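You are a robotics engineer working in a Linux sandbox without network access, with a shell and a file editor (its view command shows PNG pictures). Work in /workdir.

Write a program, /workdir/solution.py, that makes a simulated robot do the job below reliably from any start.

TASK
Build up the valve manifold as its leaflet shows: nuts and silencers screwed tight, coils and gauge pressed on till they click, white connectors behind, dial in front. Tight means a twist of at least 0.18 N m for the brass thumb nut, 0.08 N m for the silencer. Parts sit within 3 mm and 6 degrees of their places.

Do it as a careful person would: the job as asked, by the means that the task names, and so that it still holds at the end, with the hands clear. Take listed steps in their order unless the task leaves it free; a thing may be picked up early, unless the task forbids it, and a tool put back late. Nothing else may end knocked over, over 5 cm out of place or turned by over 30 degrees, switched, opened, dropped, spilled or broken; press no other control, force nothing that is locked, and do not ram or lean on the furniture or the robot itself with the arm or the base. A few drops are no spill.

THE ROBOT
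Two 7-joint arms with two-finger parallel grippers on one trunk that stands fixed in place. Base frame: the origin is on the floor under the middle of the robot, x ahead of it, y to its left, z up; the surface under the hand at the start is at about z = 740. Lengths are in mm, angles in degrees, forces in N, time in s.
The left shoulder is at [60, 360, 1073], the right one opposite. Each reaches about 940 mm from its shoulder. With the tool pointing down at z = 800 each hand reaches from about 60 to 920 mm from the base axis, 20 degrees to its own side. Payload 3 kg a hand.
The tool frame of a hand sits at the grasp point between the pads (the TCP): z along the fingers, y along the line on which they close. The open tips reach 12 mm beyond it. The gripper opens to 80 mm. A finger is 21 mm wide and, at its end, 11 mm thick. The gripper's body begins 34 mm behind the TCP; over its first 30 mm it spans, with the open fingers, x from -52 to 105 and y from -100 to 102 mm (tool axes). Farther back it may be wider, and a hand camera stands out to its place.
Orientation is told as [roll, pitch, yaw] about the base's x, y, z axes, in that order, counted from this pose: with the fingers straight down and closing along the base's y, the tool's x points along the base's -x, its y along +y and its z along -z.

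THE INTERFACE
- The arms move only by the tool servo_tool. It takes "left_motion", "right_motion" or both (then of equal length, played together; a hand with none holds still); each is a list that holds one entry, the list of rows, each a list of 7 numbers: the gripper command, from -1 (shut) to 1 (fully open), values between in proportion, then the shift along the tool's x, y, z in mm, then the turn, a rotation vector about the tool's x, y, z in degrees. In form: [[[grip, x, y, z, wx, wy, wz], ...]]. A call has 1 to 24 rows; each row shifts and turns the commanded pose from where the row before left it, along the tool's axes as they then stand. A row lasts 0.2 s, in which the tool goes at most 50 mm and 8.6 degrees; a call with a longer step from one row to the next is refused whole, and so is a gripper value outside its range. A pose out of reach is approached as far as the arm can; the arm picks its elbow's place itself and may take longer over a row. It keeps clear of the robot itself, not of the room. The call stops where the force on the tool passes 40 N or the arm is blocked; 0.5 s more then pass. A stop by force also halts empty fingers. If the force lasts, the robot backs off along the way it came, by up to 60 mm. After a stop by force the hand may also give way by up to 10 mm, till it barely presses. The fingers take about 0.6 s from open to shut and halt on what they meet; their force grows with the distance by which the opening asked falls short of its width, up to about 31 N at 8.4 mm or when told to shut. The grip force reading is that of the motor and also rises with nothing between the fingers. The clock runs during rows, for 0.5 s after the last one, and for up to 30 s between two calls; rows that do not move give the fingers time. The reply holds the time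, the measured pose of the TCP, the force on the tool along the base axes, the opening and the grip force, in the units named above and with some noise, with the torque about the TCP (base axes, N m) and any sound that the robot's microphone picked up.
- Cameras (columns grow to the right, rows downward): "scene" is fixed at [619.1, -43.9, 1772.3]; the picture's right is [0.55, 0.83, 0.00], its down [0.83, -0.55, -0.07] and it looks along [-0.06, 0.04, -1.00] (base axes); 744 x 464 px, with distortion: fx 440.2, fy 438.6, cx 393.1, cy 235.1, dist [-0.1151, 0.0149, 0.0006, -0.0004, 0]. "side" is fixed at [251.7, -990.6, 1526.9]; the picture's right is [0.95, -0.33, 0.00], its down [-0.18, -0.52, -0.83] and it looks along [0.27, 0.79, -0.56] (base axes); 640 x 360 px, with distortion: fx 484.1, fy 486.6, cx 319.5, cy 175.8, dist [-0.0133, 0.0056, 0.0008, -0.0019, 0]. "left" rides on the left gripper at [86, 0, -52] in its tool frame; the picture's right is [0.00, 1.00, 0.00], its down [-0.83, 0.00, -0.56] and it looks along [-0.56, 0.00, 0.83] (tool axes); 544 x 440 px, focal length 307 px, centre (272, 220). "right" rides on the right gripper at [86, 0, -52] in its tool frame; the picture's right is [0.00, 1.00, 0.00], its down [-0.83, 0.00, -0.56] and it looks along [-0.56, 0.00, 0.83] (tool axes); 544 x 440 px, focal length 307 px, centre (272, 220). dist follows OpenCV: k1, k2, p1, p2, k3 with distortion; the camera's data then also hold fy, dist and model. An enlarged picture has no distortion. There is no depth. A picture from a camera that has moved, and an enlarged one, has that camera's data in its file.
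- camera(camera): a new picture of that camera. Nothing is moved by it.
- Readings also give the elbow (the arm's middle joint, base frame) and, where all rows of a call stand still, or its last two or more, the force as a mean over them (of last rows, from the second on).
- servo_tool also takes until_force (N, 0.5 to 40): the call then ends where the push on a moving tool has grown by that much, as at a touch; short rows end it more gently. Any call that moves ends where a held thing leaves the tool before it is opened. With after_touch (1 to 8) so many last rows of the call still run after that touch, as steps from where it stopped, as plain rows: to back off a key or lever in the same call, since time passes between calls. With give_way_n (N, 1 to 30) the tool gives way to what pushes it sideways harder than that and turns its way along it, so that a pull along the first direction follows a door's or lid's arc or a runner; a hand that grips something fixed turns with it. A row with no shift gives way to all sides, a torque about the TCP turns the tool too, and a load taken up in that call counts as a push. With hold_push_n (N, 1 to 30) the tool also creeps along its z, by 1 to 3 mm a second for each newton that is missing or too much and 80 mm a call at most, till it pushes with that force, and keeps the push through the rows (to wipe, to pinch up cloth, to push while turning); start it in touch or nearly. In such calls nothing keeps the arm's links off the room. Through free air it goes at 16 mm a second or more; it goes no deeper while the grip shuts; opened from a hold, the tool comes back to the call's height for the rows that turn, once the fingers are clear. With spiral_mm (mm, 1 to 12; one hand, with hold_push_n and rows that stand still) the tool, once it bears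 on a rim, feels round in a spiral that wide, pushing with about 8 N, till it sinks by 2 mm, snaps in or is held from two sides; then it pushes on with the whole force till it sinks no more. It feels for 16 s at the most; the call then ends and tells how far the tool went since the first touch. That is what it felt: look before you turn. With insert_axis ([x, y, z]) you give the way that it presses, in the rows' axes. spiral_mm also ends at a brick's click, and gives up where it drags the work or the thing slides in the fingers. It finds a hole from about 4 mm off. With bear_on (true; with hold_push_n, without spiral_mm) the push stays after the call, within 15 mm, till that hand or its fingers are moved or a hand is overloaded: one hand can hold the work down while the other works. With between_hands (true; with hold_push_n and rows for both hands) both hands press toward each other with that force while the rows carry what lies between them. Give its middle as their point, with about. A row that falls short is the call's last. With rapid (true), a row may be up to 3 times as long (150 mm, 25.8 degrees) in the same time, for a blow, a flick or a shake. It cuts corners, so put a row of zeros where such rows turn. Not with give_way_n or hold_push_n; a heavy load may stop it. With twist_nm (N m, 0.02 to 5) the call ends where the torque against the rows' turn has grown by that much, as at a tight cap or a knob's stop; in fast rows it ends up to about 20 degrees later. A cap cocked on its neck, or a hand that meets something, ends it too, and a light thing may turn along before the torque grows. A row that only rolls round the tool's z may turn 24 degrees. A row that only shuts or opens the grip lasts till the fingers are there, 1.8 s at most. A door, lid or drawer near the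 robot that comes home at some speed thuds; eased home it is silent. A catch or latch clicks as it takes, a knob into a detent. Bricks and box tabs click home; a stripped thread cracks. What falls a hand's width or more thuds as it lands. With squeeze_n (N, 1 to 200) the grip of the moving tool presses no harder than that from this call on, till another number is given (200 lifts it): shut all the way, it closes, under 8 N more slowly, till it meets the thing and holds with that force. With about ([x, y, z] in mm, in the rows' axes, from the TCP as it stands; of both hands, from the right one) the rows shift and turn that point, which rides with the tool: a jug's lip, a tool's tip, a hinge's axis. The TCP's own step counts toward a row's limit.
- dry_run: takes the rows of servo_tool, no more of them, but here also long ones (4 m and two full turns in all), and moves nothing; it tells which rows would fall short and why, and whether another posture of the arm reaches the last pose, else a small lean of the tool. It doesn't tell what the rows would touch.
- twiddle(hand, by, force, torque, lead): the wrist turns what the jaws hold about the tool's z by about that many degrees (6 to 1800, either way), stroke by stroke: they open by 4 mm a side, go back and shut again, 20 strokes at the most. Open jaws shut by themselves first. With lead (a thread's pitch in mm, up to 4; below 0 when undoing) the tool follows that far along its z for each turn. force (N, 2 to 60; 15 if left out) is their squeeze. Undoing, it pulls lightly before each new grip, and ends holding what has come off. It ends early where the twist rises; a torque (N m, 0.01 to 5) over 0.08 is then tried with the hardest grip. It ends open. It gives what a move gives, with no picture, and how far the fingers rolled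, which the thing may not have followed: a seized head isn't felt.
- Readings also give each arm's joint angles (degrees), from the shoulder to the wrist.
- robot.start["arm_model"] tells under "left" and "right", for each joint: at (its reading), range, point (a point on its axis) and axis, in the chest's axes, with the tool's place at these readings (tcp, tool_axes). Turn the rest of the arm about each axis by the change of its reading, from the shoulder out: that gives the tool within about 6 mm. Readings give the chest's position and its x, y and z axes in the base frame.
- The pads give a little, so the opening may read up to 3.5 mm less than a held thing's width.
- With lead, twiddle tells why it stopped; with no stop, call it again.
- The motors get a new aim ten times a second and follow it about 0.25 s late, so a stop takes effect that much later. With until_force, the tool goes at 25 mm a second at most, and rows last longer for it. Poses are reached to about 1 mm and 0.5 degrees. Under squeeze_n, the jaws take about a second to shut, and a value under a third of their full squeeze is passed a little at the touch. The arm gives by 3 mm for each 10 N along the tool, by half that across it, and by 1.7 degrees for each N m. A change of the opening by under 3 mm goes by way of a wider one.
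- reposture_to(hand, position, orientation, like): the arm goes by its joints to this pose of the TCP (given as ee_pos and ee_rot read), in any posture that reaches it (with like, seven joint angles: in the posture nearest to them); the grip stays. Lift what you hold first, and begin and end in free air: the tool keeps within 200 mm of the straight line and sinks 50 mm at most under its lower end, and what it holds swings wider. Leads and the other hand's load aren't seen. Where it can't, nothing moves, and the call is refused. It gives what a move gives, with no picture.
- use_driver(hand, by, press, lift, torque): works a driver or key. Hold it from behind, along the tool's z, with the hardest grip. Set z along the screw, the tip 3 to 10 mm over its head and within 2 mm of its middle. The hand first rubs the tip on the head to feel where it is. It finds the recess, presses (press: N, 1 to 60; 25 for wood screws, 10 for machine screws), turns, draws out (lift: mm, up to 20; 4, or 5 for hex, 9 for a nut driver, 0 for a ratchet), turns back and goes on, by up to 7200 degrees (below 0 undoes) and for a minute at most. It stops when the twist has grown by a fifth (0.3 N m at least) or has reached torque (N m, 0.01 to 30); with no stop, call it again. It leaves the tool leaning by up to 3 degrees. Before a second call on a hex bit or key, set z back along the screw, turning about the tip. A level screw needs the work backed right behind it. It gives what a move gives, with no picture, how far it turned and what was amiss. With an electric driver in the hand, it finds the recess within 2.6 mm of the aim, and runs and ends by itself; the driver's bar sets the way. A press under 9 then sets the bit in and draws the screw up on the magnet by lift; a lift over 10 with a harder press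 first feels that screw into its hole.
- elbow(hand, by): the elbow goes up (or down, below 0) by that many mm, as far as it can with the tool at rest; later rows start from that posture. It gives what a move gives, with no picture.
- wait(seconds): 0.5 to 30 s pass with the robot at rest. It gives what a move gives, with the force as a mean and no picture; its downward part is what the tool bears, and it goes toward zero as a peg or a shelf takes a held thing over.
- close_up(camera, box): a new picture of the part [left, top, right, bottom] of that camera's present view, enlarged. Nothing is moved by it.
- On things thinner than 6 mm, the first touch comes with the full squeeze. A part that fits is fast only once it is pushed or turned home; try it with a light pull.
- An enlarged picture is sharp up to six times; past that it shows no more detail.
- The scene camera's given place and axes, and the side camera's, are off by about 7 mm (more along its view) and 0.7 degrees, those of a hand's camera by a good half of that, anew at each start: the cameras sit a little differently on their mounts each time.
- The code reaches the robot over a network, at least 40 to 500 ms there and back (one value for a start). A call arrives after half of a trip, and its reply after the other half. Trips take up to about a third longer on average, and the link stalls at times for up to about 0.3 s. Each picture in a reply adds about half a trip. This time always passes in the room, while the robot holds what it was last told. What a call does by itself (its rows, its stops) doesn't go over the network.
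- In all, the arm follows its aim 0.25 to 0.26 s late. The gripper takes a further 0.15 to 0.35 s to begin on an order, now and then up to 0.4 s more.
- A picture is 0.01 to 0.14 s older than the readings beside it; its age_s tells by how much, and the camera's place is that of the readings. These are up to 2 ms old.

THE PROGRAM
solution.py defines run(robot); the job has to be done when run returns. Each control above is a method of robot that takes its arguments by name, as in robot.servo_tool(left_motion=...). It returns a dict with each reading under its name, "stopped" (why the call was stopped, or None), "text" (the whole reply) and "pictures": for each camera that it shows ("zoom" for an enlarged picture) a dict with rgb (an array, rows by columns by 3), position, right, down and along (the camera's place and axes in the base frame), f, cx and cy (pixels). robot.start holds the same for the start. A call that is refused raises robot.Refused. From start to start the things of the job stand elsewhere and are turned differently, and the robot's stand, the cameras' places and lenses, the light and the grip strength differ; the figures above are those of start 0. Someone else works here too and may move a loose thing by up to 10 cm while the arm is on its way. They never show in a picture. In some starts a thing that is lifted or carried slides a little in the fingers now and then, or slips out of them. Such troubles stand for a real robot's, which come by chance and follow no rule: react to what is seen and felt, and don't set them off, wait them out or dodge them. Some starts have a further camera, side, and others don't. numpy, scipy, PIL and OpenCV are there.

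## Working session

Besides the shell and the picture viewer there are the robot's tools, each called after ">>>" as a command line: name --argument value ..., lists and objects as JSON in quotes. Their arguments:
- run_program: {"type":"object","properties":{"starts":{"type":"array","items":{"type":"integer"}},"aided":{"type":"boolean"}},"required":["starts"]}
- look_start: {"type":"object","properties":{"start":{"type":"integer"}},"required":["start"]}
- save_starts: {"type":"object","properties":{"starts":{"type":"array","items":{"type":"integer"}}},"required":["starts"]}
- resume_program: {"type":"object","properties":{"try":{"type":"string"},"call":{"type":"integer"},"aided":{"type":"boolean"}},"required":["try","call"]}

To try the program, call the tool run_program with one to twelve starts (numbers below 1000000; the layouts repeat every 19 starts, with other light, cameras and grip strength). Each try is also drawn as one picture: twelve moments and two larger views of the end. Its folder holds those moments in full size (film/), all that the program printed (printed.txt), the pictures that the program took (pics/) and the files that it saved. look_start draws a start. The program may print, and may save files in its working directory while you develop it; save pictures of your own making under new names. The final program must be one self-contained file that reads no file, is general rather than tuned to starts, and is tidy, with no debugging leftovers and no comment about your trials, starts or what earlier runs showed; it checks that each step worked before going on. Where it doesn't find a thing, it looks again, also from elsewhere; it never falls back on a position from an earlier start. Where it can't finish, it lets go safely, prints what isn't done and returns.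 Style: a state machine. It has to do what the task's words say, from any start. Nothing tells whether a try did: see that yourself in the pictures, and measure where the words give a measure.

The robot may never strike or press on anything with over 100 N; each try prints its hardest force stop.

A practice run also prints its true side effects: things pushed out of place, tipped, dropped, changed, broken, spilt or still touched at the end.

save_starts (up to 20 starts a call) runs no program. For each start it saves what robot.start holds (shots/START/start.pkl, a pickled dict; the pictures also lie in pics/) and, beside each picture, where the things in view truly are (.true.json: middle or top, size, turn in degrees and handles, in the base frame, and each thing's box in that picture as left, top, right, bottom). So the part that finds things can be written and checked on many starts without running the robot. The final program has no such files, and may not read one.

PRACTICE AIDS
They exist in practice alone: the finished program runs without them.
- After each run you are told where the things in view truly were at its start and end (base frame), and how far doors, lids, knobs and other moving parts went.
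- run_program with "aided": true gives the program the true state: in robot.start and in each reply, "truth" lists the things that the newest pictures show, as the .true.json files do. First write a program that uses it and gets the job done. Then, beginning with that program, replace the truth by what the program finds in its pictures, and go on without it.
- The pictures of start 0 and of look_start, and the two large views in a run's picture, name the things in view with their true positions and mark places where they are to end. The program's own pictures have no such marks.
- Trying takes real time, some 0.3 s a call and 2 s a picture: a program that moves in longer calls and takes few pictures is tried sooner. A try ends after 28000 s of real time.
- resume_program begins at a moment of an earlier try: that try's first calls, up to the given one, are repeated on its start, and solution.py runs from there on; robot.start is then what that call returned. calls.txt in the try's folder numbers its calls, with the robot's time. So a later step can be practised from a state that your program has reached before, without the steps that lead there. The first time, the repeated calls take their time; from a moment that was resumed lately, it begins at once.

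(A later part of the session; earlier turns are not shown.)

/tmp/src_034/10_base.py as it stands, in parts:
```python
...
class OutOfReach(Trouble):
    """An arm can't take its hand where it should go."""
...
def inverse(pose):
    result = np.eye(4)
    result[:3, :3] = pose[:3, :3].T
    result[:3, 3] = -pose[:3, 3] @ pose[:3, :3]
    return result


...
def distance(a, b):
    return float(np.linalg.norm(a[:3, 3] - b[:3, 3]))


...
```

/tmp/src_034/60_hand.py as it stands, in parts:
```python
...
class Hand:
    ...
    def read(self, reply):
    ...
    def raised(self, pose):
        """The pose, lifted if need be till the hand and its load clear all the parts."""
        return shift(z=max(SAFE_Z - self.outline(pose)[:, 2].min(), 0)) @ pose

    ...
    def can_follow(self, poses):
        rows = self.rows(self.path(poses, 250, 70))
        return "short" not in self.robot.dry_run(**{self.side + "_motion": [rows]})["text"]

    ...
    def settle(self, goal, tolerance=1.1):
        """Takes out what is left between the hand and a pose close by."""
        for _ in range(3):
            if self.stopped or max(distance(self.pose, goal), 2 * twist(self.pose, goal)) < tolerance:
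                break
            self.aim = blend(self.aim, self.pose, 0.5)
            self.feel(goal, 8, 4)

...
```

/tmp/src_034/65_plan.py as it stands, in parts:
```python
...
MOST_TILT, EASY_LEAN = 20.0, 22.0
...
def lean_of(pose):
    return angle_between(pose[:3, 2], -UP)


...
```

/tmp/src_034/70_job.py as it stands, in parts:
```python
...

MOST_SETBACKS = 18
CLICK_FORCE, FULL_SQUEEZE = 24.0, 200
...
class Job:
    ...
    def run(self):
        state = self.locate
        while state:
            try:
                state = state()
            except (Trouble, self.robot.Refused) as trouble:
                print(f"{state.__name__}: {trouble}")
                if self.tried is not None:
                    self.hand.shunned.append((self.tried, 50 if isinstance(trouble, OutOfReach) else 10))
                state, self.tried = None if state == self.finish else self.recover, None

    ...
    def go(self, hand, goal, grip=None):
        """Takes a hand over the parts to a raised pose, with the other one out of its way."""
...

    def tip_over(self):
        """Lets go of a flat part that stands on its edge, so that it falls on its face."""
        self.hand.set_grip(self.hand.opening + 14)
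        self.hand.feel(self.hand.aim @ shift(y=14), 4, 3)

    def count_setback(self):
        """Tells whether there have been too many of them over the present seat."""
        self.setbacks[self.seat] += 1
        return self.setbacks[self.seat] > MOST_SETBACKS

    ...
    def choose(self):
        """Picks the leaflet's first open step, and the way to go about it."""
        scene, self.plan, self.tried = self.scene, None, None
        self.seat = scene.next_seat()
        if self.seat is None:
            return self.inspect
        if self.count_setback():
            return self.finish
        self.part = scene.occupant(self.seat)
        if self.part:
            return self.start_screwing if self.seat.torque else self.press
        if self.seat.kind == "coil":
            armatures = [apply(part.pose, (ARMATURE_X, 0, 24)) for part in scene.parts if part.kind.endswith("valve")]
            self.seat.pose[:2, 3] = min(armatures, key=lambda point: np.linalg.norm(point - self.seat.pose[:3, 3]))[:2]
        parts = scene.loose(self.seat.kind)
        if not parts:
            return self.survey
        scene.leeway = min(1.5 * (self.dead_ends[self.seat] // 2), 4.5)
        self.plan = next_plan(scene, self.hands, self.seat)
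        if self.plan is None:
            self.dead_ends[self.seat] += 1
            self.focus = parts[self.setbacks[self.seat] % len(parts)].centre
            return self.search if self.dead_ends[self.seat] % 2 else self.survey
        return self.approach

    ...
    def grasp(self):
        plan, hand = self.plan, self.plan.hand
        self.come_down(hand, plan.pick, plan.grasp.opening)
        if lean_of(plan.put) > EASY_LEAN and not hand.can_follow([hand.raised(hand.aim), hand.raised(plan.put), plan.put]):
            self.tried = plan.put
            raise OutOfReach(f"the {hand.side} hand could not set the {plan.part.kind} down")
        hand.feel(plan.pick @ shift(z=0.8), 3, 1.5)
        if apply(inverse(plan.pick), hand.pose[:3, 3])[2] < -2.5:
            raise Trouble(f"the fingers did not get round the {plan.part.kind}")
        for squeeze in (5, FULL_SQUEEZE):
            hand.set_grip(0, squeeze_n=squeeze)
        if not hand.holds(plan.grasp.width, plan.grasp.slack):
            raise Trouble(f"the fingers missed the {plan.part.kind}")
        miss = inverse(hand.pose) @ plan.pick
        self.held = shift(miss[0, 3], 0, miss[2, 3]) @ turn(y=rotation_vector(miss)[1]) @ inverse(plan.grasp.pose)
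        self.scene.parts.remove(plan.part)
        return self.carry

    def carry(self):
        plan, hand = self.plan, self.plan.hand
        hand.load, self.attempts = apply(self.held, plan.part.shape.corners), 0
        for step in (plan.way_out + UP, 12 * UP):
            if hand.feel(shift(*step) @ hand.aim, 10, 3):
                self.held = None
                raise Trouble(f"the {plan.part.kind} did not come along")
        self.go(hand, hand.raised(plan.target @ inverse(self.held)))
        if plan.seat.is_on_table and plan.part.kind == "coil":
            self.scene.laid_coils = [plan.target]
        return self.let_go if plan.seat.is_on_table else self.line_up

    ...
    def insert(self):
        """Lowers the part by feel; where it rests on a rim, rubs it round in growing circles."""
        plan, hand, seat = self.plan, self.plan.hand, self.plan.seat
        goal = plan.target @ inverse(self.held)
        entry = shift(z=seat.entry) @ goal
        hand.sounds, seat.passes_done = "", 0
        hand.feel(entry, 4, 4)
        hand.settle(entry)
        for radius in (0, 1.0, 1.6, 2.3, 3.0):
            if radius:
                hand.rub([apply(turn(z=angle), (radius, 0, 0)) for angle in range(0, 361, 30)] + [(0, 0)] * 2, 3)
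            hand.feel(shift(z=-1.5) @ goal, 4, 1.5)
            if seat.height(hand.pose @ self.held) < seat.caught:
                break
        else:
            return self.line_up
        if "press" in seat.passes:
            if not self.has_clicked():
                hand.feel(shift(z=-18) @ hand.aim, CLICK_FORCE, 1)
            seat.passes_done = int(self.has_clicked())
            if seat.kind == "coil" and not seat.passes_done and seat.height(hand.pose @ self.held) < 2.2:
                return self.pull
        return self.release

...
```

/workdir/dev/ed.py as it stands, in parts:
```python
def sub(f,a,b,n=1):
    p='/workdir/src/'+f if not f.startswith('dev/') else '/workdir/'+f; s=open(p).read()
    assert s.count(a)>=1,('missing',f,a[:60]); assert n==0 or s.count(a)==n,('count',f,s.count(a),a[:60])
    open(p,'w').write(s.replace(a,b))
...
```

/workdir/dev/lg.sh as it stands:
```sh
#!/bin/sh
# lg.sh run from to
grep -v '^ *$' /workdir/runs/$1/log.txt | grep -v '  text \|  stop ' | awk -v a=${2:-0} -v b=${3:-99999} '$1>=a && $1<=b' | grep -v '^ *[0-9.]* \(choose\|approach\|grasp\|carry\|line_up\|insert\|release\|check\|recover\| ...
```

```bash
cd /workdir; cat dev/ed.py; cat dev/drops.py; sh dev/lg.sh 034_start89 2076 2700 | grep -v "joints\|grip 0" | head -60
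```

```text
def sub(f,a,b,n=1):
    p='/workdir/src/'+f if not f.startswith('dev/') else '/workdir/'+f; s=open(p).read()
    assert s.count(a)>=1,('missing',f,a[:60]); assert n==0 or s.count(a)==n,('count',f,s.count(a),a[:60])
    open(p,'w').write(s.replace(a,b))
def between(f,a,b,new):
    p='/workdir/src/'+f; s=open(p).read(); i=s.index(a); j=s.index(b,i) if b else len(s)
    open(p,'w').write(s[:i]+new+s[j:])


_seats=leaflet_seats
def leaflet_seats(m):
    s=_seats(m)
    for k in (4,5,6,7,11,12,13): s[k].pose=shift(z=-2)@s[k].pose
    return s
_open=Scene.open_seats; SKIP=set(); DROPPED={4}; RNG=np.random.default_rng(); HIDE=[]
Scene.open_seats=lambda s:[q for q in _open(s) if s.seats.index(q) in (4,9,11,14,15) and s.seats.index(q) not in SKIP]
_loose=Scene.loose
Scene.loose=lambda s,kind=None:[p for p in _loose(s,kind) if kind is None or not any(k==kind and np.linalg.norm(c-p.centre)<8 for k,c in HIDE)]
def start_screwing(s): SKIP.add(s.scene.seats.index(s.seat)); return s.choose
Job.start_screwing=start_screwing
Job.inspect=lambda s: s.finish
_carry=Job.carry
def carry(s):
    k=s.scene.seats.index(s.seat); h=s.plan.hand
    if k in DROPPED or s.plan.seat is not s.seat: return _carry(s)
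    DROPPED.add(k); h.load=apply(s.held,s.plan.part.shape.corners); HIDE.extend((p.kind,p.centre) for p in _loose(s.scene,s.seat.kind))
    h.feel(shift(*s.plan.way_out+UP)@h.aim,10,3); h.feel(shift(z=30)@h.aim,10,6)
    for _ in range(20):
        goal=placed(turn(*apply(turn(z=RNG.uniform(0,360)),(33 if k<14 else 10,0,0)))@h.aim,h.aim[:3,3]+(0,0,5))
        if hand_cost(s.scene,h,goal,s.scene.cloud(goal[:3,3]),20,50)<30: h.move(goal); break
    note('INJECT',s.plan.part.kind,rel(h.pose@s.held)); load,h.load=h.load,NO_LOAD; h.set_grip(h.opening+22); h.play([h.row()]*3); h.load=load; h.opening=0; s.tried=None
    raise Trouble('injected drop')
Job.carry=carry
def STOP(job):
    if job.seat and job.setbacks[job.seat]>9: note('GIVEUP',job.seat.kind); SKIP.add(job.scene.seats.index(job.seat))
2076.4 feel 24.0 True miss [ 0.58 0.43 17.9 ] F [ 0.7 -0.9 0.8] w 29.3
2076.4 at [0.57 0.49 0.45] r[ 0.2 0. -0. ] 
2076.4 pull
2078.5 feel 6 False miss [ 0.08 0.33 -1.1 ] F [ 1. 0.1 -0.4] w 29.3
2078.5 TROUBLE pull the coil is upside down
2078.5 put_back
2095.4 feel 3 True miss [-0.21 0.74 2.97] F [0.6 0.3 0.1] w 29.3
2102.2 search
2117.3 also silencer [181.58 -93.99 -12.31] r[ 0. -0. -6.1] d [-0.04 1.22 -0. ] 94.7 a 0.3 v [130, 131, 132]
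2117.3 found coil [ 676. -283.3 752. ] tilt 180 yaw -44
2117.3 stock 16 rack [181.26 -43.9 -12.27] r[ 0.1 -0.1 0.8] leaflet [234. 0. -32.] r[-0. 18. -0.] cpu 11 v [130, 131, 132]
2117.3 12 coil right cost 23.2 w 22 32 G [2.14 0. 1.36] r[ 0. -30. 0.] lean 30 40 ASIDE [ 97.99 -162. -21.25] r[-69.3 -69.3 -69.3] out cpu 48.4
2159.6 SUBJ coil [ 62.84 -232.94 -8.2 ] r[167.1 -66.9 -0. ] d [-0.3 -0.09 -0.01] 0.5 a 0.5 v [133, 134]
2159.6 12 coil right cost 23.2 w 22 32 G [2.14 0. 1.36] r[ 0. -30. 0.] lean 30 40 ASIDE [ 97.99 -162. -21.25] r[-69.3 -69.3 -69.3] out cpu 2.7
2174.5 feel 3 False miss [-0.23 0.3 -0.29] F [-0.2 0.1 -0.8] w 32.3
2204.9 feel 3 True miss [0.97 1.49 2.57] F [0.5 0.8 0.5] w 21.1
2212.2 search
2225.0 also silencer [181.05 -95.11 -12.3 ] r[ -0. -0. -99.3] d [-0.53 -1.12 0.01] 93.2 a 0.4 v [135, 136, 137]
2225.0 also silencer [179.45 -43.1 -10.61] r[ 0.5 0.3 -89.6] d [-0.82 0.14 1.65] 178.1 a 0.44 v [135, 136, 137]
2225.0 found coil [ 708.3 -199.5 755.8] tilt 91 yaw 109
2225.0 stock 16 rack [181.26 -43.9 -12.27] r[ 0.1 -0.1 0.8] leaflet [234. 0. -32.] r[-0. 18. -0.] cpu 12 v [135, 136, 137]
2225.0 12 coil right cost 13.9 w 22 32 G [13.31 0. 14.49] r[ -0. -105. -0.] lean 16 55 ASIDE [ 98. -146.15 -32.25] r[ -0. -0. -90.1] out cpu 18.3
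2264.9 SUBJ coil [ 98.29 -163.71 -21.12] r[-69. -69.5 -69. ] d [-0.13 0.02 -0.87] 1.4 a 0.56 v [138, 139]
2264.9 12 coil right cost 13.9 w 22 32 G [13.31 0. 14.49] r[ -0. -105. -0.] lean 15 55 ASIDE [ 98. -146.15 -32.25] r[ -0. -0. -90.1] out cpu 2.7
2277.5 feel 3 False miss [-0.82 -0.45 -0.36] F [ 0.1 0.2 -0.3] w 31.6
2302.9 feel 3 True miss [ 1.34 -0.27 4.53] F [-0.3 0.4 -0.2] w 21.2
2310.0 search
2323.1 found coil [ 708.5 -202.4 752.8] tilt 1 yaw -90
2323.1 stock 16 rack [181.26 -43.9 -12.27] r[ 0.1 -0.1 0.8] leaflet [234. 0. -32.] r[-0. 18. -0.] cpu 11 v [140, 141, 142]
2323.1 12 coil right cost 1.3 w 29.7 39.7 G [ 3.85 -0. 23. ] r[-127.3 127.3 0. ] lean 1 0 out cpu 1.1
2342.9 SUBJ coil [ 98.41 -150.73 -32.11] r[ 0. -0. -89.2] d [-0.12 0.14 -0.62] 0.7 a 0.54 v [143, 144]
2342.9 12 coil right cost 1.3 w 29.7 39.7 G [ 3.85 -0. 23. ] r[-127.3 127.3 0. ] lean 0 0 out cpu 3.0
2355.8 feel 3 False miss [-0.79 -0.9 -0.03] F [-0.1 0.2 -0.3] w 39.7
2374.4 held d [0.03 0.04 0.52] r [ 0.1 -0. 0. ] a 0.48 v 145
2382.7 feel 4 True miss [ 0.79 -0.1 2.11] F [-0.4 -0.7 1.3] w 29.6
2382.7 at [ 0.9 -0.12 0.59] r[-0. -0.3 0.2] heard: snap
2397.6 SUBJ coil [14.57 18.29 26.73] r[ 0.4 -0.5 0.3] d [0.41 0.2 0.76] 0.7 a 0.54 v [146, 147]
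2397.6 survey
2431.0 also gauge [181. 17.05 -12.14] r[ 0. -0. 0.9] d [ 0.75 0.49 -1.61] 1.9 a 0.39 v [148, 149, 150, 151, 152, 153, 154, 155]
2431.0 also silencer [181.94 -95.23 -12.3 ] r[ -0. -0. -15.7] d [ 0.74 -0.04 0. ] 86.7 a 0.38 v [148, 149, 150, 151, 152, 153, 154, 155]
2431.0 stock 16 rack [182.05 -43.1 -12.4 ] r[ 0.2 -0.2 0.6] leaflet [236. 0. -32.] r[-0. 18. -0.] cpu 70 v [148, 149, 150, 151, 152, 153, 154, 155]
2431.0 survey
2494.0 also silencer [182.15 -95.36 -12.54] r[ -0. 0. -111.1] d [ 0.21 -0.14 -0.23] 95.4 a 0.42 v [156, 157, 158, 159, 160, 161, 162, 163]
2494.0 also silencer [181.34 -43.5 -12.38] r[ 0. 0. -103.5] d [ 0.5 -0.15 -1.29] 8.8 a 0.4 v [156, 157, 158, 159, 160, 161, 162, 163]
2494.0 stock 16 rack [182.03 -43.34 -12.23] r[ 0.1 -0.2 0.5] leaflet [234. 0. -32.] r[-0. 18. -0.] cpu 45 v [156, 157, 158, 159, 160, 161, 162, 163]
2494.0 survey
2554.3 also silencer [181.76 -95.16 -11.26] r[-1. -0.5 66.4] d [-0.59 0.33 1.28] 177.6 a 0.39 v [164, 165, 166, 167, 168, 169, 170, 171]
2554.3 also silencer [180.85 -43.12 -12.19] r[-0. 0. 82.7] d [-0.49 0.38 0.2 ] 173.8 a 0.4 v [164, 165, 166, 167, 168, 169, 170, 171]
2554.3 stock 16 rack [181.75 -43.18 -12.17] r[ 0.1 -0.3 0.6] leaflet [234. 0. -32.] r[-0. 18. -0.] cpu 47 v [164, 165, 166, 167, 168, 169, 170, 171]
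2554.3 survey
2614.3 also silencer [182.04 -95.22 -12.21] r[ -0. -0. -26.1] d [ 0.48 -0.19 -0.95] 92.6 a 0.39 v [172, 173, 174, 175, 176, 177, 178, 179]
2614.3 also silencer [180.96 -43.25 -12.16] r[ -0. -0. -98.4] d [ 0.11 -0.13 0.03] 178.9 a 0.39 v [172, 173, 174, 175, 176, 177, 178, 179]
2614.3 stock 16 rack [181.63 -42.96 -12. ] r[-0. -0.3 0.4] leaflet [234. 0. -32.] r[-0. 18. -0.] cpu 40 v [172, 173, 174, 175, 176, 177, 178, 179]
2614.3 survey
2674.6 also silencer [181.99 -95.08 -11.96] r[ -0. -0. -115.5] d [-0.05 0.14 0.25] 89.3 a 0.41 v [180, 181, 182, 183, 184, 185, 186, 187]
2674.6 stock 16 rack [182.1 -43.22 -11.95] r[-0. -0.4 0.5] leaflet [234. 0. -32.] r[-0. 18. -0.] cpu 71 v [180, 181, 182, 183, 184, 185, 186, 187]
2674.6 survey
```

```bash
cd /workdir; grep -A3 " dry " runs/0[23]*/log.txt | cut -c1-330 | head -40; grep -h TROUBLE runs/03*/log.txt | cut -c8- | sed 's/\[.*//' | sort | uniq -c | sort -rn
```

```text
runs/031_start35/log.txt: 389.6       dry right hand would fall short: row 5 (row 5: joint 5 at its end (1 is at the shoulder); short by 12.0 mm and 1.0 degrees; no clear posture reaches the last pose from here; it does with the tool turned by [0.0, -15.0, 0.0] degrees about the base axes)
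runs/031_start35/log.txt- 389.6 TROUBLE grasp the right hand could not set the blue valve down
runs/031_start35/log.txt- 389.6 recover
runs/031_start35/log.txt- 389.6 let_go
     19 TROUBLE carry injected drop
      9 TROUBLE grasp the fingers met something on their way down
      7 TROUBLE carry the part slipped out of the fingers
      7 TROUBLE approach the right hand did not get to 
      5 TROUBLE grasp the fingers missed the gasket
      3 TROUBLE search the right hand did not get to 
      3 TROUBLE line_up the gasket can't be lined up
      3 TROUBLE carry the right hand did not get to 
      2 TROUBLE line_up the yellow valve slipped
      2 TROUBLE line_up the red valve can't be lined up
      2 TROUBLE grasp the fingers missed the coil
      2 TROUBLE grasp the fingers missed the block
      1 TROUBLE pull the coil is upside down
      1 TROUBLE line_up the blue valve slipped
      1 TROUBLE line_up the bar can't be lined up
      1 TROUBLE grasp the right hand did not get to 
      1 TROUBLE grasp the right hand could not set the blue valve down
      1 TROUBLE grasp the fingers did not get round the coil
      1 TROUBLE grasp the fingers did not get round the block
      1 TROUBLE check the silencer is not where it was expected
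      1 TROUBLE check the right hand did not get to 
      1 TROUBLE approach the silencer is not where it was expected
      1 TROUBLE approach the gauge is not where it was expected
      1 TROUBLE approach the gasket is not where it was expected
      1 TROUBLE approach the bar is not where it was expected
```

```bash
cd /workdir; python - <<'E'
exec(open('dev/ed.py').read())
f='70_job.py'
sub(f,'''        if lean_of(plan.put) > EASY_LEAN and not hand.can_follow([hand.raised(hand.aim), hand.raised(plan.put), plan.put]):
            self.tried = plan.put
            raise OutOfReach(f"the {hand.side} hand could not set the {plan.part.kind} down")
''','''        self.make_sure_of_reach(hand.raised(hand.aim), hand.raised(plan.put))
''')
sub(f,'''        self.go(hand, hand.raised(plan.target @ inverse(self.held)))
''','''        self.go(hand, hand.raised(plan.target @ inverse(self.held)))
        self.make_sure_of_reach()
''')
sub(f,'''    def tip_over(self):''','''    def make_sure_of_reach(self, *way):
        """Tries, without moving, whether a hand that has to lean can go this way and then set its part down."""
        plan, hand = self.plan, self.plan.hand
        if lean_of(plan.put) > EASY_LEAN and not hand.can_follow([*way, plan.put]):
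            self.tried = plan.put
            raise OutOfReach(f"the {hand.side} hand could not set the {plan.part.kind} down")

    def tip_over(self):''')
sub(f,'''        hand.settle(entry)
        for radius''','''        hand.settle(entry)
        if not hand.stopped and distance(hand.pose, entry) > 4:
            self.tried = plan.put
            raise OutOfReach(f"the {hand.side} hand did not get down to the {seat.kind}'s seat")
        for radius''')
sub(f,'''    def count_setback(self):
        """Tells whether there have been too many of them over the present seat."""
        self.setbacks[self.seat] += 1
''','''    def count_setback(self, weight=1):
        """Tells whether there have been too many of them over the present seat."""
        self.setbacks[self.seat] += weight
''')
sub(f,'''        if not parts:
            return self.survey
''','''        if not parts:
            return self.finish if self.count_setback(2) else self.survey
''')
sub(f,'MOST_SETBACKS = 18','MOST_SETBACKS = 24')
sub(f,'except (Trouble, self.robot.Refused) as trouble:','except (Trouble, self.robot.Refused, ValueError) as trouble:')
E
grep -n "setbacks" src/70_job.py; sh dev/build.sh
```

```text
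28:        self.setbacks, self.dead_ends = collections.Counter(), collections.Counter()
105:        self.setbacks[self.seat] += weight
106:        return self.setbacks[self.seat] > MOST_SETBACKS
197:            self.focus = parts[self.setbacks[self.seat] % len(parts)].centre
207:        if len(self.scene.parts) < known and self.setbacks[self.seat] < 2:
410:                self.setbacks[seat] = MOST_SETBACKS
428:    # ------------------------------------------------------------ setbacks and the end
433:        if self.count_setback() and self.setbacks[self.seat] > MOST_SETBACKS + 3:
```

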